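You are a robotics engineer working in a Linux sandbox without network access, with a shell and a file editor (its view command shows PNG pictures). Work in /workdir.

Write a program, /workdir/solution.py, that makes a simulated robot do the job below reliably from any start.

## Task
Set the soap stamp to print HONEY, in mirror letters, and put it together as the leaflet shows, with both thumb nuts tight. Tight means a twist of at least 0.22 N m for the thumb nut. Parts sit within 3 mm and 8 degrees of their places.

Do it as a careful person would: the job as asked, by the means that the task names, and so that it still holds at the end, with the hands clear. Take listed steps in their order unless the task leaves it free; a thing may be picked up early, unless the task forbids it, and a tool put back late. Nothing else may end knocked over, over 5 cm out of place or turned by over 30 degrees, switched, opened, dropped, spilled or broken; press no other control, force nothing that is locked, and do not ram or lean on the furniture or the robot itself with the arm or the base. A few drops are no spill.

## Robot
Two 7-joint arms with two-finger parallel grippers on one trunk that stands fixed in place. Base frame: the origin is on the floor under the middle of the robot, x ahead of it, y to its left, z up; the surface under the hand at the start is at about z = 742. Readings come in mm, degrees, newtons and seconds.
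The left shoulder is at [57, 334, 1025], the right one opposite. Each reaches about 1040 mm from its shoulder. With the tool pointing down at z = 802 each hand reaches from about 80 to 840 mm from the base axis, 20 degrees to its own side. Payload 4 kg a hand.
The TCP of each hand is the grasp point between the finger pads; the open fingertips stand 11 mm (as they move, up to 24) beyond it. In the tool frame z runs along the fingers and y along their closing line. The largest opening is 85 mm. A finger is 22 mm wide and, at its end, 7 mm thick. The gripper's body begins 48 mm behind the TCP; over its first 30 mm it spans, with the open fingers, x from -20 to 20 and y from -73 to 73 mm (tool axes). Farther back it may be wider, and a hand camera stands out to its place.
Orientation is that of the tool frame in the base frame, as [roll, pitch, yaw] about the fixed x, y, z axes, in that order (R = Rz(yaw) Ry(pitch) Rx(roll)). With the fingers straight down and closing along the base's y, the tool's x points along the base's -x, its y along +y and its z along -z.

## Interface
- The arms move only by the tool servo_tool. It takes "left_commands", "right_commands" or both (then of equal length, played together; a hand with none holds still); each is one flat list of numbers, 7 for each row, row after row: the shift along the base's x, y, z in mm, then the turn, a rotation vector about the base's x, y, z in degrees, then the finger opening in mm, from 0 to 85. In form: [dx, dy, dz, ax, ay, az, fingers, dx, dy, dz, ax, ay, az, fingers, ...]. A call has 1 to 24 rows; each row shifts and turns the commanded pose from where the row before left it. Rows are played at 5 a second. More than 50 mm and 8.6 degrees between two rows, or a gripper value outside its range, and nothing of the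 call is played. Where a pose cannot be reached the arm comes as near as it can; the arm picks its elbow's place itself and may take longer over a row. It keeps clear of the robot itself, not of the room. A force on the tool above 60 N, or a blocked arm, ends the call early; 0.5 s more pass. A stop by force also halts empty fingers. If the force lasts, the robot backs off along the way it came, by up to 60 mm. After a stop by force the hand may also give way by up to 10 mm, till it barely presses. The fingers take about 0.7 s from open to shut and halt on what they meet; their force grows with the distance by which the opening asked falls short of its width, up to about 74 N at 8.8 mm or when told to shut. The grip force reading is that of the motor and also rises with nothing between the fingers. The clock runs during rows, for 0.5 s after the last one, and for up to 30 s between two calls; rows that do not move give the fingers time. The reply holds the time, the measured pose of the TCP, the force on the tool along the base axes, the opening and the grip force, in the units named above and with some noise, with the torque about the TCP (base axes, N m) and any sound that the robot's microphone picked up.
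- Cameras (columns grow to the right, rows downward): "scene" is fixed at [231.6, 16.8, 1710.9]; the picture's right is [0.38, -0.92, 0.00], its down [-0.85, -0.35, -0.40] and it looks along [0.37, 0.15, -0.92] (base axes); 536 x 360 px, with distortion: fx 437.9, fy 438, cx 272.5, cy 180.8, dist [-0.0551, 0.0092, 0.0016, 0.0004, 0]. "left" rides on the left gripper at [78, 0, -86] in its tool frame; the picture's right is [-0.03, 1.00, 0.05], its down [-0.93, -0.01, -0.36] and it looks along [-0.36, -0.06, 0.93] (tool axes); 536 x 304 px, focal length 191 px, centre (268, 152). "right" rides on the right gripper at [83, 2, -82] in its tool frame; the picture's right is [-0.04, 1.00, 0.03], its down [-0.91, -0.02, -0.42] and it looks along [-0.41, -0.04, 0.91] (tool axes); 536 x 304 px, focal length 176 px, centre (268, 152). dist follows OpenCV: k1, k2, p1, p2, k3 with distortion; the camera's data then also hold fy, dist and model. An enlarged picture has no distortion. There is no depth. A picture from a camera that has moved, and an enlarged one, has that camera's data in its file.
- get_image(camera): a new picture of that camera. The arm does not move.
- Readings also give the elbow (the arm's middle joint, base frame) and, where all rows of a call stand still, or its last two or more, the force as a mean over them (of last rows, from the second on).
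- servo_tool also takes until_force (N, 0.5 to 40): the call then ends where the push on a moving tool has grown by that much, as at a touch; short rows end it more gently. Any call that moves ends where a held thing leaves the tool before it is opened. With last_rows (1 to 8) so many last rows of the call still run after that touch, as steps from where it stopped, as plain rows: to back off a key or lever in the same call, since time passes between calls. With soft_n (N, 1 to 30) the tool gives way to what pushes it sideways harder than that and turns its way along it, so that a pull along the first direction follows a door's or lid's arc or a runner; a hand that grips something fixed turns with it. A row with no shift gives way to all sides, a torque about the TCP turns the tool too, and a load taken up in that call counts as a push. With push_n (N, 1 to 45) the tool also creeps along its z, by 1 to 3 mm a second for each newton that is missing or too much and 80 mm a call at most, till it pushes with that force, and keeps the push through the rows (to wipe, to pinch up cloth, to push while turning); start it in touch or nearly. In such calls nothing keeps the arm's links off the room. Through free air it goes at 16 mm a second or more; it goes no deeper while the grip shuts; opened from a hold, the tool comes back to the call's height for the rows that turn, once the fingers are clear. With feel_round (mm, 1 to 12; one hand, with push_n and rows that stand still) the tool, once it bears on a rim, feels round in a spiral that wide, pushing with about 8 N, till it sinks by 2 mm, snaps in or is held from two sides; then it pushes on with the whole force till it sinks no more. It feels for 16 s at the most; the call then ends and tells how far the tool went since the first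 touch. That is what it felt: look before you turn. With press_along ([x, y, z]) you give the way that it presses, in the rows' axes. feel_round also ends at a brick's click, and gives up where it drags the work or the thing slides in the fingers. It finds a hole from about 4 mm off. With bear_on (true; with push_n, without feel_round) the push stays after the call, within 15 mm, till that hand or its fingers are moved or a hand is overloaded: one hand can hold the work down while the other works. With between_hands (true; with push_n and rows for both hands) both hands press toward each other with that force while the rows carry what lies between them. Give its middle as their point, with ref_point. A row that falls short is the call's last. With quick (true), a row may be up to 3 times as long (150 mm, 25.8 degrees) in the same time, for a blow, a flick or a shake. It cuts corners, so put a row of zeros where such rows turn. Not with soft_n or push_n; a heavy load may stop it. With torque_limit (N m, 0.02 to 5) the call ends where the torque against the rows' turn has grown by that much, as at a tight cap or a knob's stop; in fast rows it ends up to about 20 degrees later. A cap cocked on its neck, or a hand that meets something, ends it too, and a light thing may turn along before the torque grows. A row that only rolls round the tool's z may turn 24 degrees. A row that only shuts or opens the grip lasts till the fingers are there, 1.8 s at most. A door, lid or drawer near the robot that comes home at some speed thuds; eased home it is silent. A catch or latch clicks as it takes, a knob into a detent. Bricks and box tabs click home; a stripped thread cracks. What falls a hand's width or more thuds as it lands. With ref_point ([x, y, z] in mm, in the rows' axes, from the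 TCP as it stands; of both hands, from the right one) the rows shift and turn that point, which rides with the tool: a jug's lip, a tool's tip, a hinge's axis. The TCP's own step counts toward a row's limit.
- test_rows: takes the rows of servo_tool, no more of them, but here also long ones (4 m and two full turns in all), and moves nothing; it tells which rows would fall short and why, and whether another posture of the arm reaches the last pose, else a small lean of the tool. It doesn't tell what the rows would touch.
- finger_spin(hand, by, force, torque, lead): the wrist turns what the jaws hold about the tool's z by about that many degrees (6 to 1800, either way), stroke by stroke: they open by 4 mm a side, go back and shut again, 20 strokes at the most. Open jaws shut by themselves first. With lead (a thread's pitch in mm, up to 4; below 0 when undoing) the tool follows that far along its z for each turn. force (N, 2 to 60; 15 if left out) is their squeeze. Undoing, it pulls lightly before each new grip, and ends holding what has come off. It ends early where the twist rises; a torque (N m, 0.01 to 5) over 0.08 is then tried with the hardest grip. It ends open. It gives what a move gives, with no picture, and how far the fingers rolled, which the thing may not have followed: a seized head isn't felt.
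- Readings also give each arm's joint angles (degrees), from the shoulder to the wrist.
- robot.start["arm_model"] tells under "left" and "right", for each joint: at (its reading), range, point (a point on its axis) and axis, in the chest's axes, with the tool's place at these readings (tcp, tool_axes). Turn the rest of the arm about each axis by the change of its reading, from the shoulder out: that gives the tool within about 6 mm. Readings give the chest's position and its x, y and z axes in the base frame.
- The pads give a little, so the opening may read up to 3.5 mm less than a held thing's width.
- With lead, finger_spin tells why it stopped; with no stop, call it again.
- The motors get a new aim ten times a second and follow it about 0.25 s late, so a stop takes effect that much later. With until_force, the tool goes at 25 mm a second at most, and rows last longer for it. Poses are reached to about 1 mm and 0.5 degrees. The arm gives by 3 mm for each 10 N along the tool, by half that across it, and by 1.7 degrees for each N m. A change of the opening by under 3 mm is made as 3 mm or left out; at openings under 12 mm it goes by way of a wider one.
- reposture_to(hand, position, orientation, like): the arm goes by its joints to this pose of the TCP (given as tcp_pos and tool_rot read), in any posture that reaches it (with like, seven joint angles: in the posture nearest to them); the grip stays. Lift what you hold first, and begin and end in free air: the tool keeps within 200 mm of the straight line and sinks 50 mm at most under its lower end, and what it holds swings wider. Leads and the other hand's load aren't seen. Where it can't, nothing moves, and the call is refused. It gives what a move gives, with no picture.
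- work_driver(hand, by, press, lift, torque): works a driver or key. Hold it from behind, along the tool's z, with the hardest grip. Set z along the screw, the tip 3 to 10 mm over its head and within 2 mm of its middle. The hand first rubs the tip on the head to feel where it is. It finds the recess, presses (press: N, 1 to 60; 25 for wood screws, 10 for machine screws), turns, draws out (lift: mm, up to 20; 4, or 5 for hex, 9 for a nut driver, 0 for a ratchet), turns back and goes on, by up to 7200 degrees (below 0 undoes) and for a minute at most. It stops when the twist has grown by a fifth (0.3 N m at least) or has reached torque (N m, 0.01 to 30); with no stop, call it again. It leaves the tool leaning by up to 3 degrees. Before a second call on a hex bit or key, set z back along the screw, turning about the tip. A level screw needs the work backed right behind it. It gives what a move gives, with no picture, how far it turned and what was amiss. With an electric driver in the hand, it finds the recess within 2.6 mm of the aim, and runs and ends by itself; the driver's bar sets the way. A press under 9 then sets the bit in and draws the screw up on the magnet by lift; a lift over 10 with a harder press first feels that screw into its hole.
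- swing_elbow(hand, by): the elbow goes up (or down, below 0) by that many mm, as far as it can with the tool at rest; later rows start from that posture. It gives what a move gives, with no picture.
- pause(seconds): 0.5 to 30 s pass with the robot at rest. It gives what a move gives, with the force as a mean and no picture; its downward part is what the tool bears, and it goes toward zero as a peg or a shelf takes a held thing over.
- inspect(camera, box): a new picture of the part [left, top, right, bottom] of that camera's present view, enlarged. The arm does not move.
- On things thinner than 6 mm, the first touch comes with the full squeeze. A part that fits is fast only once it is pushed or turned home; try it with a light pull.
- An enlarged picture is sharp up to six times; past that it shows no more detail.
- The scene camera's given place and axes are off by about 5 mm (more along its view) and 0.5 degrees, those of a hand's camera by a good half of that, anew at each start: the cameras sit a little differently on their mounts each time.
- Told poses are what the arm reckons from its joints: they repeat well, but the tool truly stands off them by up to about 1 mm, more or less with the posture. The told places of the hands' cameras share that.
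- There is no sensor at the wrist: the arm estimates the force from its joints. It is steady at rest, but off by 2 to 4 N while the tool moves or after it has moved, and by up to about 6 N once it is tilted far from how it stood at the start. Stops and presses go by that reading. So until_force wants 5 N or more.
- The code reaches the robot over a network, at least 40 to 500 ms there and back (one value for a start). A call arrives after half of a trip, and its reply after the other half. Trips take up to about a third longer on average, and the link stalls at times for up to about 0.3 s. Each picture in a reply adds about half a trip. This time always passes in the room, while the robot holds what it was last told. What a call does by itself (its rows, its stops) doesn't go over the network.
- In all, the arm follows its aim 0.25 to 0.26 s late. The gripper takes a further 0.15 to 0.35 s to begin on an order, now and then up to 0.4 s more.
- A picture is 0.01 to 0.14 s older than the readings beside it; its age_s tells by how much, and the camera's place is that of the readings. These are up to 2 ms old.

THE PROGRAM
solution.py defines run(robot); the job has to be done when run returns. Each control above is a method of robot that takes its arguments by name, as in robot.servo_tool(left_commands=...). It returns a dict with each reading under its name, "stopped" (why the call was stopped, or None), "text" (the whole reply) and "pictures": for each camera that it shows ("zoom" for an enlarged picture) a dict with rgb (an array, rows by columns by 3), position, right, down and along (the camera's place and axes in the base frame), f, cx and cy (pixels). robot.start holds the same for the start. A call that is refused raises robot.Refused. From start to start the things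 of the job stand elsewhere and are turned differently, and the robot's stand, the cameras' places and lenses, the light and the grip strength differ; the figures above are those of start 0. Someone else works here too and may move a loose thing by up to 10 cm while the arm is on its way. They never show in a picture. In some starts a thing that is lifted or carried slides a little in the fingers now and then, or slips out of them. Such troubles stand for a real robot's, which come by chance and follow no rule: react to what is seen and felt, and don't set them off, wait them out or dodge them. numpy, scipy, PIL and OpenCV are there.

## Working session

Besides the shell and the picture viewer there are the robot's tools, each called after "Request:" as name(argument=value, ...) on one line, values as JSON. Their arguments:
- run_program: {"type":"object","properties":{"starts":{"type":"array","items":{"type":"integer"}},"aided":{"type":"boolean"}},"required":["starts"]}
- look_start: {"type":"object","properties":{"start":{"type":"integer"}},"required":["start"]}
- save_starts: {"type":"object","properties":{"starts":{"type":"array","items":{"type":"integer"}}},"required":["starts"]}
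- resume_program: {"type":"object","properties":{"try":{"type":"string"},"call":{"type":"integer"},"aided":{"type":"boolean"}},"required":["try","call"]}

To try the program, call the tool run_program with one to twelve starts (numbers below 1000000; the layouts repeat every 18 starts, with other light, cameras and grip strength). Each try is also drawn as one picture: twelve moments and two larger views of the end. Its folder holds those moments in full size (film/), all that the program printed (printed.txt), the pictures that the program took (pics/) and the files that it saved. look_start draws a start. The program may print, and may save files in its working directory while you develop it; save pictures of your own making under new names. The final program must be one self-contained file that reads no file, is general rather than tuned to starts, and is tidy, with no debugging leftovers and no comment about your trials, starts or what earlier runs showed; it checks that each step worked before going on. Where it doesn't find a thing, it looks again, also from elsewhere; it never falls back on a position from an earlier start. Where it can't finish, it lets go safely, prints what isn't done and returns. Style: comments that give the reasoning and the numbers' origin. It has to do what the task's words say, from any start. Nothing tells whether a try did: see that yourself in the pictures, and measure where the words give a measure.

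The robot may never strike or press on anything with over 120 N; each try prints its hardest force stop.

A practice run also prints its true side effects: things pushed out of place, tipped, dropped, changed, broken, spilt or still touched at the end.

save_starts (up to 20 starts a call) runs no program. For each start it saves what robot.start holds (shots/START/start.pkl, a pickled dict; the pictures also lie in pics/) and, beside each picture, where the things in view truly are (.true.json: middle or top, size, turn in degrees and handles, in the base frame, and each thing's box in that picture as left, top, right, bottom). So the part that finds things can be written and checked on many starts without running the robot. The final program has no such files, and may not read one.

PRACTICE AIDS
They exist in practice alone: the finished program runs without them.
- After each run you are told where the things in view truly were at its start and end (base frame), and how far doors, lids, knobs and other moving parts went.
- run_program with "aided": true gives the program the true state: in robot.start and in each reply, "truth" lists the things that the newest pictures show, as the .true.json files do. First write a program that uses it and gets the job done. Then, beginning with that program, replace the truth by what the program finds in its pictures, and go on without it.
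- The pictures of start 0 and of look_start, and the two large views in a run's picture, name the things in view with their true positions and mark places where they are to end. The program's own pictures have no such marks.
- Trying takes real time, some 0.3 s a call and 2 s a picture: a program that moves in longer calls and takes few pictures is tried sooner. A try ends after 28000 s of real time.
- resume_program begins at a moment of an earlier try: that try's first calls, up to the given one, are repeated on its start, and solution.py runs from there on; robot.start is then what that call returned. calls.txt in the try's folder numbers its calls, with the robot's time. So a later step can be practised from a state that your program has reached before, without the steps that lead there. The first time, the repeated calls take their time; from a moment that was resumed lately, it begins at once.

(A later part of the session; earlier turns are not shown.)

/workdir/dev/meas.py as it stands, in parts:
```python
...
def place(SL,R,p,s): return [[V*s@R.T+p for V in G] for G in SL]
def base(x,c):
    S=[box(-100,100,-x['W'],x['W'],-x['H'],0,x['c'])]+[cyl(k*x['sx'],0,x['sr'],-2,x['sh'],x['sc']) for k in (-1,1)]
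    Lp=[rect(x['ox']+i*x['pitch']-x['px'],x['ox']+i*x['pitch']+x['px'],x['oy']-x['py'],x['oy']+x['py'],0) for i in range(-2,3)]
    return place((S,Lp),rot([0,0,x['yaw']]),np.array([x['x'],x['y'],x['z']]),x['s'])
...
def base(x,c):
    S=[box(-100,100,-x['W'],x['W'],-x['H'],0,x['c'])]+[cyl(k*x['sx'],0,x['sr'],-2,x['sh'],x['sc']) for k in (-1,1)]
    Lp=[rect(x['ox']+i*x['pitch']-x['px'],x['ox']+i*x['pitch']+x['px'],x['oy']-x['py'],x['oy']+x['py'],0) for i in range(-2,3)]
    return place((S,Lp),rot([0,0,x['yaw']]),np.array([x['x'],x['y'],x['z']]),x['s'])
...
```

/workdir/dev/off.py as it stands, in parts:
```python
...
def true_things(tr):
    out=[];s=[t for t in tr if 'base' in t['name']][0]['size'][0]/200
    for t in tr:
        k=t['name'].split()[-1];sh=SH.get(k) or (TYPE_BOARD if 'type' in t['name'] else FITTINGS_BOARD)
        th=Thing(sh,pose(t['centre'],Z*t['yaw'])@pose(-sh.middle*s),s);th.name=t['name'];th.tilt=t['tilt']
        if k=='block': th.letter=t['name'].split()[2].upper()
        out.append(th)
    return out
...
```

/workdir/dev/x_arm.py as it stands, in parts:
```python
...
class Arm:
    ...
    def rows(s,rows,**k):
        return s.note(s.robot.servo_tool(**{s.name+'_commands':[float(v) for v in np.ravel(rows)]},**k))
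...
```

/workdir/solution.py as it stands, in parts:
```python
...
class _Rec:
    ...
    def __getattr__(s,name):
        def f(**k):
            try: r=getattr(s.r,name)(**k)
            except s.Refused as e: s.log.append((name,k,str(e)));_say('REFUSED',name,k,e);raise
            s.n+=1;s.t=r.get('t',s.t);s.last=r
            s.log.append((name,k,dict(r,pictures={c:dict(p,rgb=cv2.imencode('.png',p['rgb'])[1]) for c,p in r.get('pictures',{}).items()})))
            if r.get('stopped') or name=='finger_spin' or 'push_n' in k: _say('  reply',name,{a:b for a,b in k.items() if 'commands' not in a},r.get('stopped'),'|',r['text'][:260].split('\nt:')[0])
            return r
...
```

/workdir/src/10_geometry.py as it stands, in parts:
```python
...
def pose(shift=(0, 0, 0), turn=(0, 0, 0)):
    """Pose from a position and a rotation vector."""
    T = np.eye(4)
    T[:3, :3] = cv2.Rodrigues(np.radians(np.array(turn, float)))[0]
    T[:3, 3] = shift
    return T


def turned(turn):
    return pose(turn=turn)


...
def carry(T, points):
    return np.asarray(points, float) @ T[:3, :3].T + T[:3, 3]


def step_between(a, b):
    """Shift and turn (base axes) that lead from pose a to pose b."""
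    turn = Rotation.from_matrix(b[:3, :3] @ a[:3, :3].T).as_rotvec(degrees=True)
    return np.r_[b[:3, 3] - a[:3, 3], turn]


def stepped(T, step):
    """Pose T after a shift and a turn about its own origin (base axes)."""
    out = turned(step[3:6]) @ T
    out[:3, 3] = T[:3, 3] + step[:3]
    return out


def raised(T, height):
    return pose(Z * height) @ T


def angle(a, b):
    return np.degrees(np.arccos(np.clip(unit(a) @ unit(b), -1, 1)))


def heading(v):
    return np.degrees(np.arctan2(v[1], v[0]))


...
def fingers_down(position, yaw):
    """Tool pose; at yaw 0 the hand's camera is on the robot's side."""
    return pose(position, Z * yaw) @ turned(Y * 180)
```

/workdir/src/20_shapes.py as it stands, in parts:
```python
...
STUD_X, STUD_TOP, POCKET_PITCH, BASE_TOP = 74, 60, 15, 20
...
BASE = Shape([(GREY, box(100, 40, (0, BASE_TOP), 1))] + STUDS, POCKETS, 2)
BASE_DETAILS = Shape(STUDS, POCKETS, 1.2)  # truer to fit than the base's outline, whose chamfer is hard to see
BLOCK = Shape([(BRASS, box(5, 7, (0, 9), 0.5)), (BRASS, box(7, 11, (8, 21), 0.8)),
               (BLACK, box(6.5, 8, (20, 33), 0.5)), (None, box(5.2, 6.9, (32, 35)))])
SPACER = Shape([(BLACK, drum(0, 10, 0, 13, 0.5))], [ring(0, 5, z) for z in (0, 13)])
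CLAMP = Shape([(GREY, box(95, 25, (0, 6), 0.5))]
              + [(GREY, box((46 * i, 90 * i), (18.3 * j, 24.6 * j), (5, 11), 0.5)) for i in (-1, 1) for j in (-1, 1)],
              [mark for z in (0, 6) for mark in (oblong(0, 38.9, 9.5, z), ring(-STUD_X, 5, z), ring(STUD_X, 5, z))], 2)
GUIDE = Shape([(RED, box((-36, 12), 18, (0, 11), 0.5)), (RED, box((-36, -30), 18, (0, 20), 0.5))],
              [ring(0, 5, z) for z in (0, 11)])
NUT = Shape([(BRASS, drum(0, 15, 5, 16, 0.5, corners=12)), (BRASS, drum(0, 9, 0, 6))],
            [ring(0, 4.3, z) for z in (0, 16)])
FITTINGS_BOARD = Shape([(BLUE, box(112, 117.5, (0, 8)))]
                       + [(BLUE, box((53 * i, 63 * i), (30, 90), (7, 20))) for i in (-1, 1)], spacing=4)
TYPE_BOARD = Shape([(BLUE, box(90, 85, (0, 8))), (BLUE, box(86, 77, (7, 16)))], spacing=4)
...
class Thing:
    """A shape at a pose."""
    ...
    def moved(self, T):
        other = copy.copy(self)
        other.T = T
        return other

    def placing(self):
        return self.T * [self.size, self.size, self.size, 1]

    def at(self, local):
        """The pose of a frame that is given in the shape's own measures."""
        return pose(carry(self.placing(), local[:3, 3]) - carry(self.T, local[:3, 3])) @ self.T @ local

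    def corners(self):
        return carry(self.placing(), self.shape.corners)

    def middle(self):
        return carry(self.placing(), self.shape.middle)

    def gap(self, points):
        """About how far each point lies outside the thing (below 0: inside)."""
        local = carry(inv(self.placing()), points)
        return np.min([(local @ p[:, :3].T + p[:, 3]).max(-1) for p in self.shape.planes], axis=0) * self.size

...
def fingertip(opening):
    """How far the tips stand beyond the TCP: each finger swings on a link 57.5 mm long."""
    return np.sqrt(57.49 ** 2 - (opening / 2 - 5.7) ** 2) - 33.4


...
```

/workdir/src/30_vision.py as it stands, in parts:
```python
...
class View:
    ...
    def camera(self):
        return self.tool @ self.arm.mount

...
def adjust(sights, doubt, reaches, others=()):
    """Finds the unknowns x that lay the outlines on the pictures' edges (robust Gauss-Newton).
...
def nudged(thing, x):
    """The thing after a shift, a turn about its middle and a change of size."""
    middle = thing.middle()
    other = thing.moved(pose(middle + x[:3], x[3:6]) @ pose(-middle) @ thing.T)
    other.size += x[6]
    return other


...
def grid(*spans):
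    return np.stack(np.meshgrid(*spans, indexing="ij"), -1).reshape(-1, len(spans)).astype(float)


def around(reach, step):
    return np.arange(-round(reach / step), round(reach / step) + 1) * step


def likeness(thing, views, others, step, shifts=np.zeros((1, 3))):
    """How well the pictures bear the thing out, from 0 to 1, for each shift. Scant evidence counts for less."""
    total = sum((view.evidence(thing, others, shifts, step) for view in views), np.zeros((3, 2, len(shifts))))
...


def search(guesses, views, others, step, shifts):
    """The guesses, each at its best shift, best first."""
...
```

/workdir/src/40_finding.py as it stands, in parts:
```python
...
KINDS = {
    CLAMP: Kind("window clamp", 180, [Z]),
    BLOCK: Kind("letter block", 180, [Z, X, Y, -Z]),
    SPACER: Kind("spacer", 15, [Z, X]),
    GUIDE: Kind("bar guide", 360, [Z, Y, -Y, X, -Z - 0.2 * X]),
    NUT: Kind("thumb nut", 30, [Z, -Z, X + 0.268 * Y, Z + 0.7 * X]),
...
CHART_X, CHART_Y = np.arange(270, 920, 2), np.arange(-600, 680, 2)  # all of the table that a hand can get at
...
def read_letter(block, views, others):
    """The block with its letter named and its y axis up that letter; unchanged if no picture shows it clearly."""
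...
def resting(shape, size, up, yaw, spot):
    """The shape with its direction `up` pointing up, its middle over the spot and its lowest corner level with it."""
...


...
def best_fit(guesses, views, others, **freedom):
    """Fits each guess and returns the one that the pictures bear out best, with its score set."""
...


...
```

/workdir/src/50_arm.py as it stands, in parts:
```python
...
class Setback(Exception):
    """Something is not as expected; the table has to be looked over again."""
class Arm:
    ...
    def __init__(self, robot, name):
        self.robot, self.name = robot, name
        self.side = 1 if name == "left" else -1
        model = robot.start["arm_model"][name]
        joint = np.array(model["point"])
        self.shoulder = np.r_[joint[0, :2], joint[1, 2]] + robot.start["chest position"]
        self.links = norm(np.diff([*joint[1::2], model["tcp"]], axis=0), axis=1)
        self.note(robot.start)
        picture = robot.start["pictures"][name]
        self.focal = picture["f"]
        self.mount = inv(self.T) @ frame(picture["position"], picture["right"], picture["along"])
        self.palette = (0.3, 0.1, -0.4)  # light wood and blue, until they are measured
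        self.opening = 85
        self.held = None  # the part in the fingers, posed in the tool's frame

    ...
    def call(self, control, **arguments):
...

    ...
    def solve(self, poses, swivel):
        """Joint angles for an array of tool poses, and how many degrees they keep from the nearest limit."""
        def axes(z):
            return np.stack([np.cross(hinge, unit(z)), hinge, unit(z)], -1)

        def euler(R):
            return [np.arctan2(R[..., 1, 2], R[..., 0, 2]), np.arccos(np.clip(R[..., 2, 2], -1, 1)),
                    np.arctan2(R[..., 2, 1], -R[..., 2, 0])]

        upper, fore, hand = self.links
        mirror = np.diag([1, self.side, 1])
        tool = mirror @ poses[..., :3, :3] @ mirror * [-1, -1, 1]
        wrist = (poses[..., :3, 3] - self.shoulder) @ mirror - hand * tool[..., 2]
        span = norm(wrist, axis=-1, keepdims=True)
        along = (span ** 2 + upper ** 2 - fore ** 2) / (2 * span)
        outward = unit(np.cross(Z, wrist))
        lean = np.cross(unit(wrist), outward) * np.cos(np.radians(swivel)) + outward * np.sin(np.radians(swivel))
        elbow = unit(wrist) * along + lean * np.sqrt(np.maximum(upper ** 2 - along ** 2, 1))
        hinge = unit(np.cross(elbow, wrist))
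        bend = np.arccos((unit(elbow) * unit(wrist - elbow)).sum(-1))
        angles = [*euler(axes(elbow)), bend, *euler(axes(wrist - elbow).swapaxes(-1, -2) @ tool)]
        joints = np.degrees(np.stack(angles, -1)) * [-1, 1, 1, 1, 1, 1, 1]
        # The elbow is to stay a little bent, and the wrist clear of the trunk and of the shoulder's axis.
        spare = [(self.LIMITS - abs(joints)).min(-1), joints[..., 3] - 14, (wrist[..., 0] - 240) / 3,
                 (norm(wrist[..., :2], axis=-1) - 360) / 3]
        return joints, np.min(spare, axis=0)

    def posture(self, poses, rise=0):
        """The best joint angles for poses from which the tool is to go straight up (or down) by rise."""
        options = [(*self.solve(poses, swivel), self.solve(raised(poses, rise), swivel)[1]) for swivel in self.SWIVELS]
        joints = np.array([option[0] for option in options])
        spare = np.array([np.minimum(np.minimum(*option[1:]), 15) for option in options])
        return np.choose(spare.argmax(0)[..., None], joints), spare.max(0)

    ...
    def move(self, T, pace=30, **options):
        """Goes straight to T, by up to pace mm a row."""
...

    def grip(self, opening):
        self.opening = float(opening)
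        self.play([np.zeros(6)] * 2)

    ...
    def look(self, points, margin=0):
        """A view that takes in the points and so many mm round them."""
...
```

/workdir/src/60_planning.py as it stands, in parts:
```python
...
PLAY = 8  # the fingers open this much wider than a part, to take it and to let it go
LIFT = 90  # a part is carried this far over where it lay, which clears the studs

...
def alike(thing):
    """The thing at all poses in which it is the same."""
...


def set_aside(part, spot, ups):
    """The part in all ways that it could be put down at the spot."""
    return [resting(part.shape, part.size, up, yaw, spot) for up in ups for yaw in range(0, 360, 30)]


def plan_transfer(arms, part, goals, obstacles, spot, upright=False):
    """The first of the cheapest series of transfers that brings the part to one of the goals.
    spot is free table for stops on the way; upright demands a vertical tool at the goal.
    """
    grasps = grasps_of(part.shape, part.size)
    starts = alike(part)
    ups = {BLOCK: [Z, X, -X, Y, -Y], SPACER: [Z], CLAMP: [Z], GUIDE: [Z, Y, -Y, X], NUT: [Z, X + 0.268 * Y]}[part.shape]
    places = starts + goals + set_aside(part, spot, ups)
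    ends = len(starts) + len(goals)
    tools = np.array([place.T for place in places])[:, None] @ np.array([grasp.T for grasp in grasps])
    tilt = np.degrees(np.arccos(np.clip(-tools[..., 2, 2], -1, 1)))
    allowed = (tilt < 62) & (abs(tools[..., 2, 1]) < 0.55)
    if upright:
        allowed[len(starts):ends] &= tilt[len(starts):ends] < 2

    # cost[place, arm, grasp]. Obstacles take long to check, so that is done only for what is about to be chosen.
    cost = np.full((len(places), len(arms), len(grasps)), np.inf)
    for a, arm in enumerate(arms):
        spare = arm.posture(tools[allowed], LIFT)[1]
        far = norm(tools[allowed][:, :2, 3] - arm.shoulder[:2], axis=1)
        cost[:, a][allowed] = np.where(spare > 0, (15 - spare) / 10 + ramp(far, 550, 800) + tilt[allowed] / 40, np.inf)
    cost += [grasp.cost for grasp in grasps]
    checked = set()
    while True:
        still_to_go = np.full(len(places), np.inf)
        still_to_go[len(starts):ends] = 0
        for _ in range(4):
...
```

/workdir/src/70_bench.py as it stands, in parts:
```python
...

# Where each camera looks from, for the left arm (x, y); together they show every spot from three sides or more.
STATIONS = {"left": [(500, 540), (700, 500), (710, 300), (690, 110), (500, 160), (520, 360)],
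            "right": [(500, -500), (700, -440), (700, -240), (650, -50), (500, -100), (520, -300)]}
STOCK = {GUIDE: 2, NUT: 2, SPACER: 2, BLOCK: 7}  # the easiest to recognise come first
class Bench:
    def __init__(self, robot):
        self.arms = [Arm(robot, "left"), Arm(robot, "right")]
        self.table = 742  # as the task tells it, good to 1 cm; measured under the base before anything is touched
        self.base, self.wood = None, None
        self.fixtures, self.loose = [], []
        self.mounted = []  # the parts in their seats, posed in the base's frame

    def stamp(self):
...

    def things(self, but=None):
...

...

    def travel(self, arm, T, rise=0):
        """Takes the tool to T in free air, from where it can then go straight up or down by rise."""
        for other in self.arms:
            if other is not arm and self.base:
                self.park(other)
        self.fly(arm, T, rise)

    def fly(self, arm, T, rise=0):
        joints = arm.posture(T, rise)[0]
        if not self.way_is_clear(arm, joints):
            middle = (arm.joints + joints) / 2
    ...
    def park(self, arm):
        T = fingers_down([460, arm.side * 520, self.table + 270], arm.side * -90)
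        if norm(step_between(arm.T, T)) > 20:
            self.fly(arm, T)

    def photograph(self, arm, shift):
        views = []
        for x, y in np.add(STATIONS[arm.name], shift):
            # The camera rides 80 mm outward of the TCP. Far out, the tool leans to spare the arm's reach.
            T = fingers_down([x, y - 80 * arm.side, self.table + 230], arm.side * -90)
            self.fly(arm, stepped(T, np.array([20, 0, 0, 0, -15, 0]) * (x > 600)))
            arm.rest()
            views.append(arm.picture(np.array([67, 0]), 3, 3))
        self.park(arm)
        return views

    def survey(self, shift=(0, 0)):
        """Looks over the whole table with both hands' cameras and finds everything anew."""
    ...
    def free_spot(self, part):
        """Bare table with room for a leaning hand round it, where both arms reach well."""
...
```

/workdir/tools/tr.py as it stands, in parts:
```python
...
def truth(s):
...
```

View /workdir/pics/a.png

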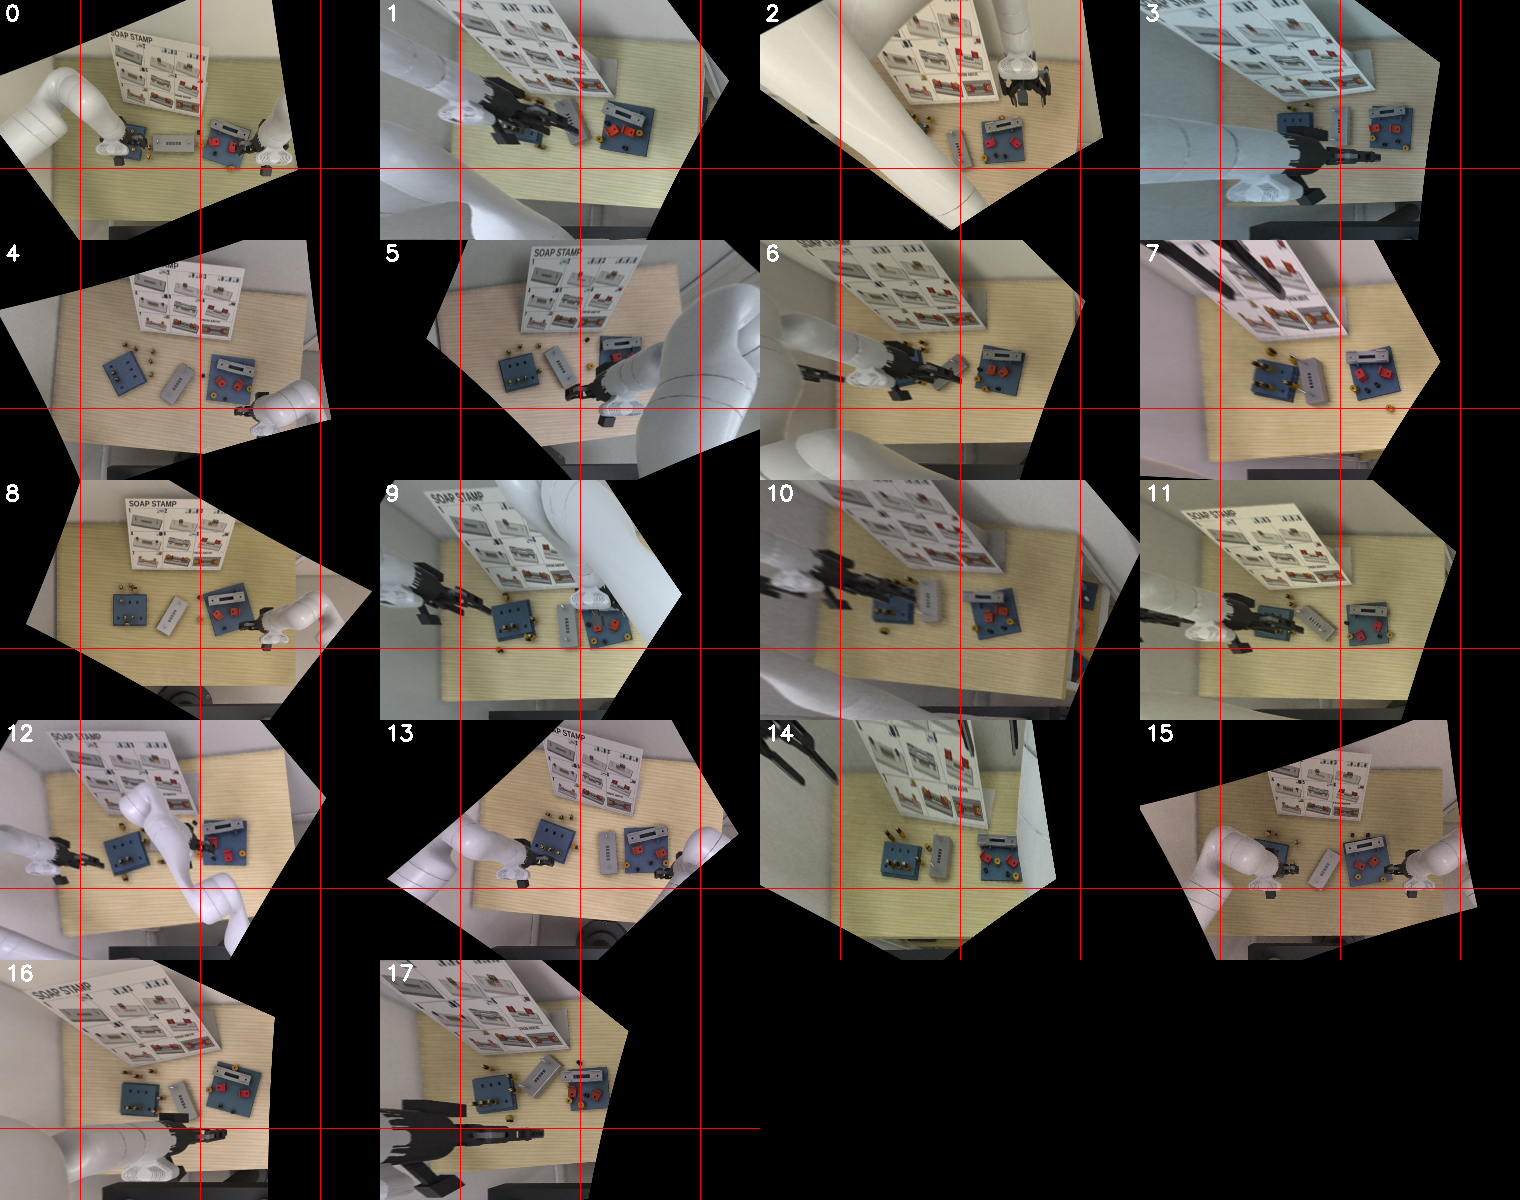

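```bash
cd /workdir
python - <<'E'
import re
def sub(f,a,b):
    s=open(f).read();assert s.count(a)==1,(f,a,s.count(a));open(f,'w').write(s.replace(a,b))
f='src/50_arm.py'
sub(f,"""        self.opening = 85
""","""        self.wall = 560 if name == "left" else np.inf  # the table's left end is against a wall; measured later
        self.opening = 85
""")
sub(f,"""        # The elbow is to stay a little bent, and the wrist clear of the trunk and of the shoulder's axis.
        spare = [(self.LIMITS - abs(joints)).min(-1), joints[..., 3] - 14, (wrist[..., 0] - 240) / 3,
                 (norm(wrist[..., :2], axis=-1) - 360) / 3]
""","""        # The elbow is to stay a little bent, and the wrist clear of the trunk, the shoulder's axis and the wall.
        outermost = np.maximum(np.maximum(elbow, wrist)[..., 1] + self.shoulder[1] + 60, poses[..., 1, 3] + 105)
        spare = [(self.LIMITS - abs(joints)).min(-1), joints[..., 3] - 14, (wrist[..., 0] - 240) / 3,
                 (norm(wrist[..., :2], axis=-1) - 360) / 3, (self.wall - outermost) / 3]
""")
sub(f,'''    def posture(self, poses, rise=0):
        """The best joint angles for poses from which the tool is to go straight up (or down) by rise."""
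        options = [(*self.solve(poses, swivel), self.solve(raised(poses, rise), swivel)[1]) for swivel in self.SWIVELS]
''','''    def posture(self, poses, onward):
        """The best joint angles for poses from which the tool is to go straight onward, and their room to spare."""
        options = [(*self.solve(poses, swivel), self.solve(onward, swivel)[1]) for swivel in self.SWIVELS]
''')
sub(f,'''    def grip(self, opening):''','''    def settle(self, T):
        """Goes straight to T and then takes out what the joints' friction has left, which may be 1 mm."""
        for _ in range(5):
            if abs(step_between(self.T, T)).max() < 0.25:
                return
            stopped = self.move(T, 12)["stopped"]
            if stopped or norm(step_between(self.T, T)) > 8:
                raise Setback(f"the {self.name} hand did not arrive ({stopped})")

    def lower(self, T, force):
        """Goes down to T, slowly and in stages, and stops at a touch. Returns how far above T it has ended."""
        for height in (25, 12, 4, 0):
            if self.T[2, 3] > T[2, 3] + 1.2 * height:
                if self.move(raised(T, height), 1.5, until_force=force)["stopped"]:
                    break
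        return self.T[2, 3] - T[2, 3]

    def load(self):
        return self.held.moved(self.T @ self.held.T)

    def grip(self, opening):''')
f='src/10_geometry.py'
sub(f,"    return pose(Z * height) @ T\n",'''    """A pose, or an array of them, moved straight up."""
    T = T.copy()
    T[..., 2, 3] += height
    return T
''')
f='src/60_planning.py'
sub(f,"LIFT = 90  # a part is carried this far over where it lay, which clears the studs","CARRY = 95  # a part is carried this high over the table, which clears the studs by 30 mm")
sub(f,"[resting(part.shape, part.size, up, yaw, spot) for up","[part.moved(resting(part.shape, part.size, up, yaw, spot).T) for up")
sub(f,"""    tilt = np.degrees(np.arccos""","""    aloft = raised(tools, np.array([[spot[2] + CARRY - place.bottom()] for place in places]))
    tilt = np.degrees(np.arccos""")
sub(f,"arm.posture(tools[allowed], LIFT)[1]","arm.posture(aloft[allowed], tools[allowed])[1]")
f='src/20_shapes.py'
sub(f,"    def gap(self","""    def bottom(self):
        return self.corners()[:, 2].min()

    def gap(self""")
f='src/70_bench.py'
sub(f,'''# Where each camera looks from, for the left arm (x, y); together they show every spot from three sides or more.
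STATIONS = {"left": [(500, 540), (700, 500), (710, 300), (690, 110), (500, 160), (520, 360)],
            "right": [(500, -500), (700, -440), (700, -240), (650, -50), (500, -100), (520, -300)]}''',
'''# Where each hand looks from (x, y, lean toward the wall); together they show every spot from three sides or more.
STATIONS = {"left": [(500, 370, 20), (700, 350, 20), (710, 220, 0), (690, 30, 0), (500, 80, 0), (520, 280, 0)],
            "right": [(500, -420, 0), (700, -360, 0), (700, -160, 0), (650, 30, 0), (500, -20, 0), (520, -220, 0)]}''')
sub(f,'''    def travel(self, arm, T, rise=0):
        """Takes the tool to T in free air, from where it can then go straight up or down by rise."""
        for other in self.arms:
            if other is not arm and self.base:
                self.park(other)
        self.fly(arm, T, rise)

    def fly(self, arm, T, rise=0):
        joints = arm.posture(T, rise)[0]
''','''    def hover(self, arm, T, height):
        """Takes the tool to that height over T, with the other arm out of the way."""
        for other in self.arms:
            if other is not arm:
                self.park(other)
        self.fly(arm, raised(T, height), height)

    def fly(self, arm, T, descent=0):
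        joints = arm.posture(T, raised(T, -descent))[0]
''')
sub(f,"fingers_down([460, arm.side * 520, self.table + 270], arm.side * -90)","fingers_down([460, arm.side * min(500, arm.wall - 170), self.table + 270], arm.side * -120)")
sub(f,'''        for x, y in np.add(STATIONS[arm.name], shift):
            # The camera rides 80 mm outward of the TCP. Far out, the tool leans to spare the arm's reach.
            T = fingers_down([x, y - 80 * arm.side, self.table + 230], arm.side * -90)
            self.fly(arm, stepped(T, np.array([20, 0, 0, 0, -15, 0]) * (x > 600)))
''','''        for x, y, lean in STATIONS[arm.name]:
            far = x > 600  # there the tool leans forward, to spare the arm's reach
            T = fingers_down([x + 20 * far + shift[0], y + shift[1], self.table + 230], arm.side * -90)
            self.fly(arm, stepped(T, [0, 0, 0, lean, -15 * far, 0]))
''')
sub(f,'''        self.fixtures, self.loose = [], []
        if not self.base:''','''        self.arms[0].wall = min(CHART_Y[rows.any(0)].max() for rows in np.array_split(self.wood[90:270], 4))
        self.fixtures, self.loose = [], []
        if not self.base:''')
E
cat > tools/ed.py <<'E'
def sub(f,a,b):
    import glob
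    f=f if '/' in f else glob.glob(f'/workdir/src/{f}*')[0]
    s=open(f).read();assert s.count(a)==1,(f,a,s.count(a));open(f,'w').write(s.replace(a,b))
def between(f,a,b,new):
    import glob
    f=f if '/' in f else glob.glob(f'/workdir/src/{f}*')[0]
    s=open(f).read();assert s.count(a)==1,(f,a,s.count(a));i=s.index(a);j=s.index(b,i+1) if b else len(s);open(f,'w').write(s[:i]+new+s[j:])
E
cat > src/80_job.py <<'E'
# ---------------------------------------------------------------------------
# The job
# ---------------------------------------------------------------------------

# Places in the base's frame, in the leaflet's order. Mirrored, the word runs from right to left.
# entry: the height at which the part's foot meets its pocket or stud.
Seat = collections.namedtuple("Seat", "shape letter x z yaw entry")
SEATS = ([Seat(BLOCK, letter, (i - 2) * POCKET_PITCH, 12, 0, BASE_TOP) for i, letter in enumerate("HONEY"[::-1])]
         + [Seat(SPACER, None, x, BASE_TOP, 0, STUD_TOP) for x in (-STUD_X, STUD_X)]
         + [Seat(CLAMP, None, 0, 33, 0, STUD_TOP)]
         + [Seat(GUIDE, None, x, 39, 180 * (x < 0), STUD_TOP) for x in (-STUD_X, STUD_X)]
         + [Seat(NUT, None, x, 50, 0, STUD_TOP) for x in (-STUD_X, STUD_X)])
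SQUEEZE = 7  # mm under a part's width: about 60 N


class Job(Bench):
    def seated(self, seat):
        part = Thing(seat.shape, self.base.at(pose([seat.x, 0, seat.z], Z * seat.yaw)), self.base.size)
        part.letter = seat.letter
        return part

    def pick(self, transfer, original):
        arm, part, grasp = transfer[:3]
        others = self.things(original)
        lift = self.table + CARRY - part.bottom()
        self.hover(arm, part.T @ grasp.T, lift)
        arm.grip(min(85, grasp.width + 40))
        views = []
        for height in (lift, np.ptp(part.corners()[:, 2]) + 12):
            arm.settle(raised(part.T @ grasp.T, height))
            views.append(arm.look(part.corners(), 10))
            guess = search([part], views, others, 1, grid(around(5, 1), around(5, 1), [0]))
            part = best_fit(guess, views, others, reaches=(1, 0.7, 0.5, 0.4), rise=0.1)
            if part.score < 0.15:
                raise Setback(f"the {KINDS[part.shape].name} is not where it was")
        arm.grip(grasp.width + PLAY)
        if arm.lower(part.T @ grasp.T, 8) > 2:
            raise Setback(f"the fingers met something on their way to the {KINDS[part.shape].name}")
        arm.grip(grasp.width - SQUEEZE)
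        if not -4 < arm.width - grasp.width < 2:
            raise Setback(f"the fingers did not close squarely on the {KINDS[part.shape].name}")
        self.loose.remove(original)
        arm.held = part.moved(inv(arm.T) @ part.T)
        self.check_load(arm, arm.look(part.corners(), 5))
        arm.move(raised(arm.T, lift), 8)

    def check_load(self, arm, view):
        def sights(x):
            return [(view, view.camera(), arm.held.moved(view.tool @ nudged(arm.held, x).T))]

        x = adjust(sights, np.array([2, 2, 0.05, 2, 2, 2, 0]), (2, 1.5, 1, 0.7, 0.5, 0.4), self.things())
        arm.held = nudged(arm.held, x)
        arm.held.score = likeness(arm.load(), [view], self.things(), 1)[0]

    def find_base(self, views, others):
        def sights(x):
            return [(v, v.camera(), Thing(shape, nudged(self.base, x).T, self.base.size))
                    for v in views for shape in (BASE_DETAILS,)]

        x = adjust(sights, np.array([2, 2, 0.1, 0, 0, 1, 0]), (2, 1.5, 1, 0.7, 0.5, 0.4), self.stamp()[1:] + others)
        self.base = nudged(self.base, x)

    def let_go(self, arm):
        part, arm.held = arm.load(), None
        arm.grip(arm.opening + SQUEEZE + PLAY)
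        return part

    def put_down(self, arm, target):
        lift = self.table + CARRY - target.bottom()
        self.hover(arm, target.T @ inv(arm.held.T), lift)
        self.check_load(arm, arm.look(arm.load().corners(), 5))
        arm.settle(raised(target.T @ inv(arm.held.T), 12))
        arm.lower(raised(target.T @ inv(arm.held.T), -4), 6)
        part = self.let_go(arm)
        views = []
        for height in (45, lift - 45):
            arm.move(raised(arm.T, height), 12)
            arm.grip(60)
            views.append(arm.look(part.corners(), 10))
        part = best_fit([target], views, self.things(), rise=0.1)
        self.loose.append(read_letter(part, views, self.things()) if part.shape is BLOCK else part)
        if part.score < 0.15:
            raise Setback(f"the {KINDS[part.shape].name} did not stay as it was put down")

    def mount(self, arm, target, seat):
        local = inv(self.base.T) @ target.T

        def tool(height):
            return raised(self.base.T @ local @ inv(arm.held.T), height)

        lift, entry = self.table + CARRY - target.bottom(), (seat.entry - seat.z) * self.base.size
        self.hover(arm, tool(0), lift)
        views = []
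        for height in (lift, entry + 10):
            arm.settle(tool(height))
            points = np.r_[arm.load().corners(), carry(self.base.placing(), BASE_DETAILS.corners)]
            views.append(arm.look(points, 5))
            self.check_load(arm, views[-1])
            self.find_base(views, [arm.held.moved(v.tool @ arm.held.T) for v in views])
        arm.settle(tool(entry + 3))
        short = arm.lower(tool(-4), 12) - 4
        _say('SHORT', short, 'entry', entry, step_between(tool(0), arm.T), arm.force)
        arm.look(arm.load().corners(), 5)
        if seat.shape is NUT:
            self.tighten(arm)
        elif short > 2:
            raise Setback(f"the {KINDS[seat.shape].name} did not go in")
        else:
            self.let_go(arm)
        self.mounted.append(target.moved(local))
        arm.move(raised(arm.T, lift), 12)
        arm.look(target.corners(), 15)

    def tighten(self, arm):
        part = self.let_go(arm)
        arm.look(part.corners(), 15)
        for _ in range(4):
            reply = arm.call("finger_spin", hand=arm.name, by=720, force=20, torque=0.3, lead=2)
            _say(reply["text"][:900], step_between(self.base.T, arm.T)[:3])
            arm.look(part.corners(), 15)
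            if reply["stopped"]:
                break

    def fill(self, seat):
        for _ in range(8):
            fitting = [t for t in self.loose if t.shape is seat.shape and t.letter == seat.letter]
            unread = [t for t in self.loose if t.shape is seat.shape and t.letter is None]
            if not fitting + unread:
                raise Setback(f"no {KINDS[seat.shape].name} is to be seen")
            part = max(fitting or unread, key=lambda t: t.score)
            spot = self.free_spot(part)
            goals = alike(self.seated(seat)) if fitting else set_aside(part, spot, [Z])
            transfer = plan_transfer(self.arms, part, goals, self.things(part), spot, seat.shape is NUT)
            self.pick(transfer, part)
            if fitting and transfer.final:
                return self.mount(transfer.arm, transfer.target, seat)
            self.put_down(transfer.arm, transfer.target)


def run(robot):
    job = Job(robot)
    job.survey()
    if job.base.T[0, 1] < 0:
        job.base = job.base.moved(job.base.T @ turned(Z * 180))
    try:
        for seat in SEATS:
            job.fill(seat)
    except Setback as setback:
        print(setback)
E
cat > dev/hooks.py <<'E'


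# ---- development hooks (never in the final program)
import pickle as _pk, time as _tm, traceback as _tb, sys as _sys
np.set_printoptions(precision=2,suppress=True,linewidth=200)
class _Rec:
    def __init__(s,robot):
        s.r=robot;s.start=robot.start;s.Refused=robot.Refused;s.log=[];s.t=0;s.n=0;s.truth=robot.start.get('truth')
    def __getattr__(s,name):
        def f(**k):
            try: r=getattr(s.r,name)(**k)
            except s.Refused as e: _say('REFUSED',name,k,e);raise
            s.n+=1;s.t=r.get('t',s.t);s.last=r
            if name!='inspect': s.log.append((s.n,name,k,dict(r,pictures=None)))
            extra=' | '.join(l for l in r['text'].split('\n') if l and not l.startswith(('t:','left_','right_','chest')))
            if name!='inspect' and (r.get('stopped') or extra): _say('  reply',name,{a:b for a,b in k.items() if 'commands' not in a and a not in('position','orientation','like')},r.get('stopped'),'|',extra[:300])
            return r
        return f
_LOGF=open('log.txt','w');_VF=open('views.pkl','wb');_B=[];_NV=[0]
def _say(*a): print('[%d %.0f v%d]'%(_R.n,_R.t,_NV[0]-1),*a,file=_LOGF,flush=True)
_SN={v:k for k,v in list(globals().items()) if isinstance(v,Shape)}
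def _nm(t): return t.letter or _SN[t.shape].lower()
def _ds(t): return '%s %s y%.1f t%.1f s%.2f'%(_nm(t),t.middle().round(1),heading(t.T[:,0]),angle(t.T[:3,2],Z),t.score)
def _pt(t): return t and (_SN[t.shape],t.T,t.size,t.letter,t.score)
def _wrap(owner,name,after=None,before=None):
    g=globals();f=g[name] if owner is None else getattr(owner,name)
    def w(*a,**k):
        b=before(*a,**k) if before else None
        r=f(*a,**k)
        if after: after(b if before else r,*a,**k)
        return r
    if owner is None: g[name]=w
    else: setattr(owner,name,w)
def _view(r,v,arm,rgb,focal,centre):
    b=_B[0];_NV[0]+=1
    _pk.dump(dict(n=_R.n,arm=arm.name,T=arm.T,width=arm.width,mount=arm.mount,palette=arm.palette,held=_pt(arm.held),things=[_pt(t) for t in b.things()],mounted=len(b.mounted),table=b.table,
      rgb=cv2.imencode('.jpg',np.clip(rgb[...,::-1],0,255).astype(np.uint8),[cv2.IMWRITE_JPEG_QUALITY,98,cv2.IMWRITE_JPEG_SAMPLING_FACTOR,cv2.IMWRITE_JPEG_SAMPLING_FACTOR_444])[1],focal=focal,centre=centre,
      where=[f.name for f in _tb.extract_stack() if f.name not in('w','_view','picture','look','run','<module>')][-3:]),_VF);_VF.flush()
_wrap(View,'__init__',_view)
_wrap(Bench,'__init__',lambda r,b,*a:_B.append(b))
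_wrap(Bench,'take_stock',lambda r,b,*a:_say('STOCK table %.1f size %.3f wall %.0f\n   '%(b.table,b.base.size,b.arms[0].wall),'\n    '.join(_ds(t) for t in [b.base]+b.fixtures+b.loose)))
_wrap(None,'plan_transfer',lambda r,*a,**k:_say('PLAN',r.arm.name,_ds(r.part),'->',_ds(r.target),'w%.1f'%r.grasp.width,'tilt %.0f/%.0f'%tuple(angle((t.T@r.grasp.T)[:3,2],-Z) for t in (r.part,r.target)),'tip',carry(r.grasp.T,Z*fingertip(r.grasp.width)).round(1),'final' if r.final else ''))
_wrap(Job,'check_load',lambda h,j,arm,*a:_say('  LOAD d',np.r_[arm.held.middle()-h.middle(),step_between(h.T,arm.held.T)[3:]],'mid',arm.held.middle(),'s%.2f w%.1f/%.1f'%(arm.held.score,arm.width,arm.opening+SQUEEZE)),lambda j,arm,*a:arm.held)
_wrap(Job,'find_base',lambda b,j,*a:_say('  BASE d',step_between(b.T,j.base.T)[[0,1,2,5]]),lambda j,*a:j.base)
_wrap(Job,'put_down',lambda r,j,*a:_say('  PUT',_ds(j.loose[-1])))
_wrap(None,'best_fit',lambda r,*a,**k:_sys._getframe(2).f_code.co_name=='pick' and _say('  SEEN',_ds(r)))
_print=print
def print(*a,**k):
    _print(*a,**k)
    if 'file' not in k: _say('PRINT',*a)
_run=run
def run(robot):
    global _R
    _R=_Rec(robot);t0=_tm.time()
    try: _run(_R)
    except BaseException: _say(_tb.format_exc());raise
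    finally:
        _say('END real %.0f cpu %.0f'%(_tm.time()-t0,_tm.process_time()))
        _pk.dump((dict(robot.start,pictures={c:dict(p,rgb=None) for c,p in robot.start['pictures'].items()}),_R.log),open('rec.pkl','wb'))
E
cat > dev/p1.py <<'E'
# planner on true places
exec(open('/workdir/dev/off.py').read())
for s in map(int,sys.argv[1:]):
    st=pickle.load(open(f'/workdir/shots/{s}/start.pkl','rb'))
    j=Job(types.SimpleNamespace(start=st));TT=true_things(truth(s))
    j.base=[t for t in TT if t.shape is BASE][0];j.table=j.base.T[2,3]
    if j.base.T[0,1]<0: j.base=j.base.moved(j.base.T@turned(Z*180))
    j.fixtures=[t for t in TT if t.shape in(TYPE_BOARD,FITTINGS_BOARD)];j.loose=[t for t in TT if t.shape in KINDS];j.arms[0].wall=640
    for i,t in enumerate(j.loose):
        if t.tilt>60 and t.shape is BLOCK: j.loose[i]=t.moved(resting(BLOCK,t.size,X if t.middle()[2]-j.table<9*t.size else Y,heading(t.T[:,0]),np.r_[t.middle()[:2],j.table]).T)
    out=[];t0=time.time()
    for seat in SEATS:
        part=[t for t in j.loose if t.shape is seat.shape and t.letter==seat.letter]
        if not part: out.append('missing');continue
        part=part[0];o=seat.letter or KINDS[seat.shape].name.split()[-1]
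        try:
          for _ in range(5):
            tr=plan_transfer(j.arms,part,alike(j.seated(seat)),j.things(part),np.array([430,30,j.table]),seat.shape is NUT)
            o+=' %s w%.0f %d/%d'%(tr.arm.name[0],tr.grasp.width/part.size,*[angle((t.T@tr.grasp.T)[:3,2],-Z)+.5 for t in (tr.part,tr.target)])
            j.loose.remove(part)
            if tr.final: j.mounted.append(tr.target.moved(inv(j.base.T)@tr.target.T));o+=' z%.0f'%(carry(tr.grasp.T,Z*fingertip(tr.grasp.width))[2]/part.size);break
            part=tr.target;j.loose.append(part)
        except Setback as e: o+=' FAIL'
        out.append(o)
    print(s,'; '.join(out),'%.0fs'%(time.time()-t0))
E
python dev/p1.py 0 1 2 4 8 13 17
```

```text
0 Y l w16 0/0 z22; E l w16 0/0 z22; N l w16 0/0 z22; O l w16 0/0 z22; H l w16 0/0 z22; spacer l w20 0/0 z3; spacer l w20 0/0 z3; clamp r w50 0/0 z-3; guide l w36 0/0 z6; guide r w36 0/0 z6; nut l w29 0/0 z8; nut r w29 0/0 z8 2s
1 Y l w22 15/15 l w16 7/7 z23; E l w35 30/30 l w14 30/60 l w16 0/0 z22; N l w16 0/0 z22; O l w14 15/15 l w14 30/60 l w16 0/0 z22; H r w14 30/60 l w16 0/0 z22; spacer r w20 15/15 z6; spacer r w20 0/0 z3; clamp r w50 0/0 z-3; guide r w36 15/15 z7; guide r w36 0/0 z6; nut FAIL; nut r w29 0/0 z8 5s
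2 Y l w16 0/0 z22; E l w16 0/0 z22; N l w16 0/0 z22; O l w16 0/0 z22; H l w16 0/0 z22; spacer r w20 0/0 z3; spacer r w20 0/0 z3; clamp r w50 0/0 z-3; guide r w36 0/0 z6; guide r w36 0/0 z6; nut r w29 0/0 z8; nut r w29 0/0 z8 3s
4 Y l w16 0/0 z22; E l w16 0/0 z22; N l w16 0/0 z22; O l w16 0/0 z22; H l w16 7/7 z23; spacer l w20 0/0 z3; spacer l w20 0/0 z3; clamp r w50 0/0 z-3; guide l w36 0/0 z6; guide r w36 0/0 z6; nut l w29 0/0 z8; nut r w29 0/0 z8 3s
8 Y l w16 7/7 z23; E l w16 0/0 z22; N l w22 0/0 l w22 30/60 l w16 0/0 z22; O l w16 7/7 z23; H l w16 0/0 z22; spacer l w20 0/0 z3; spacer l w20 15/15 z6; clamp l w50 30/30 z-2; guide l w36 0/0 z6; guide r w36 0/0 l w36 0/0 z6; nut l w29 0/0 z8; nut r w29 0/0 l w29 0/0 z8 5s
13 Y l w22 15/15 z13; E l w14 0/0 l w14 30/60 r w16 0/0 z22; N r w16 7/7 z23; O l w16 15/15 z23; H l w22 45/45 z17; spacer r w20 0/0 z3; spacer r w20 0/0 z3; clamp r w50 0/0 z-3; guide r w36 0/0 z6; guide r w36 0/0 z6; nut r w29 0/0 z8; nut r w29 0/0 z8 3s
17 Y l w16 7/7 z23; E l w16 0/0 z22; N l w16 0/0 z22; O l w16 0/0 z22; H l w22 30/60 l w16 7/7 z23; spacer FAIL; spacer FAIL; clamp l w50 15/15 z-3; guide l w36 0/0 z6; guide r w36 0/0 l w36 15/15 z7; nut l w29 0/0 z8; nut FAIL 11s
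```

```bash
cd /workdir && cat > mk.sh <<'E'
#!/bin/bash
cd /workdir; cat src/*.py "$@" dev/hooks.py > solution.py; python -c "import ast;ast.parse(open('solution.py').read())"
E
chmod +x mk.sh; ./mk.sh
```

```text
(no output)
```

Request:
run_program(starts=[0,2,16], aided=true)

```text
start 0: the program ran to its end; ended at 457 s after 377 calls; force stops 0; side effects: stamp o is still touched; picture: runs/012_start0/film.png
truly, at the start (base frame, mm): stamp base middle [576.0, 135.0, 772.0], turned -91.0 degrees; brass letter h block middle [680.0, 387.0, 768.0], turned 153.0 degrees; brass letter o block middle [626.0, 330.0, 768.0], turned 80.0 degrees; brass letter n block middle [538.0, 326.0, 768.0], turned 80.0 degrees; brass letter e block middle [508.0, 254.0, 759.0], turned 68.0 degrees; brass letter y block middle [553.0, 254.0, 759.0], turned 101.0 degrees; window clamp middle [643.0, -143.0, 767.0], turned 70.0 degrees; black spacer middle [528.0, -71.0, 756.0], turned 174.0 degrees; red bar guide middle [584.0, -65.0, 760.0], turned -80.0 degrees; black spacer middle [635.0, 11.0, 748.0], turned -17.0 degrees; red bar guide middle [556.0, -158.0, 760.0], turned -14.0 degrees; thumb nut middle [572.0, 0.0, 750.0], turned 124.0 degrees; thumb nut middle [457.0, -153.0, 754.0], turned 87.0 degrees; brass letter l block middle [545.0, 366.0, 768.0], turned 80.0 degrees; brass letter k block middle [552.0, 406.0, 768.0], turned -100.0 degrees; type board middle [593.0, 378.0, 750.0], turned -100.0 degrees
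truly, at the end (base frame, mm): stamp base middle [576.0, 135.0, 772.0], turned -91.0 degrees; brass letter h block middle [680.0, 387.0, 768.0], turned 153.0 degrees; brass letter o block middle [576.0, 122.0, 781.0], turned 89.0 degrees; brass letter n block middle [576.0, 137.0, 774.0], turned -91.0 degrees; brass letter e block middle [576.0, 151.0, 773.0], turned -91.0 degrees; brass letter y block middle [576.0, 165.0, 773.0], turned -91.0 degrees; window clamp middle [643.0, -143.0, 767.0], turned 70.0 degrees; black spacer middle [528.0, -71.0, 756.0], turned 174.0 degrees; red bar guide middle [584.0, -65.0, 760.0], turned -80.0 degrees; black spacer middle [635.0, 11.0, 748.0], turned -17.0 degrees; red bar guide middle [556.0, -158.0, 760.0], turned -14.0 degrees; thumb nut middle [572.0, 0.0, 750.0], turned 124.0 degrees; thumb nut middle [457.0, -153.0, 754.0], turned 87.0 degrees; fittings board middle [578.0, -130.0, 752.0], turned -107.0 degrees; brass letter l block middle [545.0, 366.0, 768.0], turned 80.0 degrees; stamp leaflet middle [840.0, 176.0, 867.0], turned -101.0 degrees
the letter block did not go in

start 2: the program ran to its end; ended at 562 s after 466 calls; force stops 0; side effects: none; picture: runs/012_start2/film.png
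truly, at the start (base frame, mm): stamp base middle [552.0, 1.0, 760.0], turned 17.0 degrees; brass letter h block middle [660.0, 156.0, 748.0], turned 178.0 degrees; brass letter o block middle [739.0, 260.0, 748.0], turned -67.0 degrees; brass letter n block middle [703.0, 146.0, 748.0], turned -134.0 degrees; brass letter e block middle [586.0, 323.0, 756.0], turned -103.0 degrees; brass letter y block middle [711.0, 217.0, 748.0], turned -111.0 degrees; window clamp middle [668.0, -221.0, 756.0], turned 102.0 degrees; black spacer middle [524.0, -179.0, 746.0], turned -57.0 degrees; red bar guide middle [583.0, -153.0, 749.0], turned 107.0 degrees; black spacer middle [520.0, -225.0, 746.0], turned 32.0 degrees; red bar guide middle [584.0, -277.0, 749.0], turned -133.0 degrees; thumb nut middle [508.0, -126.0, 747.0], turned 100.0 degrees; thumb nut middle [713.0, -207.0, 742.0], turned -137.0 degrees; brass letter l block middle [573.0, 249.0, 756.0], turned 80.0 degrees; brass letter k block middle [579.0, 286.0, 756.0], turned -100.0 degrees; type board middle [618.0, 260.0, 739.0], turned -100.0 degrees
truly, at the end (base frame, mm): stamp base middle [552.0, 1.0, 760.0], turned 17.0 degrees; brass letter h block middle [525.0, -8.0, 760.0], turned -163.0 degrees; brass letter o block middle [539.0, -3.0, 760.0], turned 18.0 degrees; brass letter n block middle [552.0, 1.0, 760.0], turned -162.0 degrees; brass letter e block middle [566.0, 5.0, 760.0], turned -162.0 degrees; brass letter y block middle [579.0, 9.0, 760.0], turned -163.0 degrees; window clamp middle [668.0, -221.0, 756.0], turned 102.0 degrees; black spacer middle [584.0, -210.0, 746.0], turned -54.0 degrees; red bar guide middle [583.0, -153.0, 749.0], turned 107.0 degrees; black spacer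 middle [520.0, -225.0, 746.0], turned 32.0 degrees; red bar guide middle [584.0, -277.0, 749.0], turned -133.0 degrees; thumb nut middle [508.0, -126.0, 747.0], turned 100.0 degrees; thumb nut middle [713.0, -207.0, 742.0], turned -137.0 degrees; fittings board middle [601.0, -211.0, 741.0], turned -85.0 degrees; brass letter k block middle [579.0, 286.0, 756.0], turned -100.0 degrees; brass letter l block middle [573.0, 249.0, 756.0], turned 80.0 degrees
the fingers did not close squarely on the spacer

start 16: the program ran to its end; ended at 1486 s after 920 calls; force stops 0; side effects: none; picture: runs/012_start16/film.png
truly, at the start (base frame, mm): stamp base middle [585.0, 59.0, 771.0], turned -157.0 degrees; brass letter h block middle [723.0, 330.0, 759.0], turned -175.0 degrees; brass letter o block middle [600.0, 161.0, 759.0], turned -160.0 degrees; brass letter n block middle [539.0, 185.0, 759.0], turned -129.0 degrees; brass letter e block middle [705.0, 274.0, 759.0], turned 27.0 degrees; brass letter y block middle [729.0, 206.0, 759.0], turned 20.0 degrees; window clamp middle [713.0, -178.0, 768.0], turned -106.0 degrees; black spacer middle [564.0, -120.0, 756.0], turned 5.0 degrees; red bar guide middle [655.0, -124.0, 760.0], turned 93.0 degrees; black spacer middle [537.0, -180.0, 756.0], turned 36.0 degrees; red bar guide middle [627.0, -237.0, 760.0], turned -85.0 degrees; thumb nut middle [643.0, -68.0, 758.0], turned -65.0 degrees; thumb nut middle [750.0, -191.0, 758.0], turned 20.0 degrees; brass letter l block middle [551.0, 260.0, 766.0], turned 86.0 degrees; brass letter k block middle [553.0, 298.0, 766.0], turned -94.0 degrees; fittings board middle [649.0, -178.0, 752.0], turned -105.0 degrees
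truly, at the end (base frame, mm): stamp base middle [585.0, 60.0, 771.0], turned -157.0 degrees; brass letter h block middle [559.0, 49.0, 771.0], turned -158.0 degrees; brass letter o block middle [572.0, 54.0, 771.0], turned -158.0 degrees; brass letter n block middle [586.0, 59.0, 771.0], turned 22.0 degrees; brass letter e block middle [599.0, 65.0, 771.0], turned -157.0 degrees; brass letter y block middle [612.0, 70.0, 771.0], turned -157.0 degrees; window clamp middle [586.0, 60.0, 779.0], turned 23.0 degrees; black spacer middle [650.0, 87.0, 768.0], turned 164.0 degrees; red bar guide middle [640.0, 83.0, 789.0], turned 23.0 degrees; black spacer middle [520.0, 33.0, 768.0], turned -122.0 degrees; red bar guide middle [531.0, 37.0, 789.0], turned -157.0 degrees; thumb nut middle [650.0, 87.0, 799.0], turned -135.0 degrees; thumb nut middle [520.0, 33.0, 799.0], turned -50.0 degrees; brass letter l block middle [551.0, 260.0, 766.0], turned 86.0 degrees; fittings board middle [649.0, -178.0, 752.0], turned -105.0 degrees; type board middle [595.0, 277.0, 750.0], turned -94.0 degrees
```

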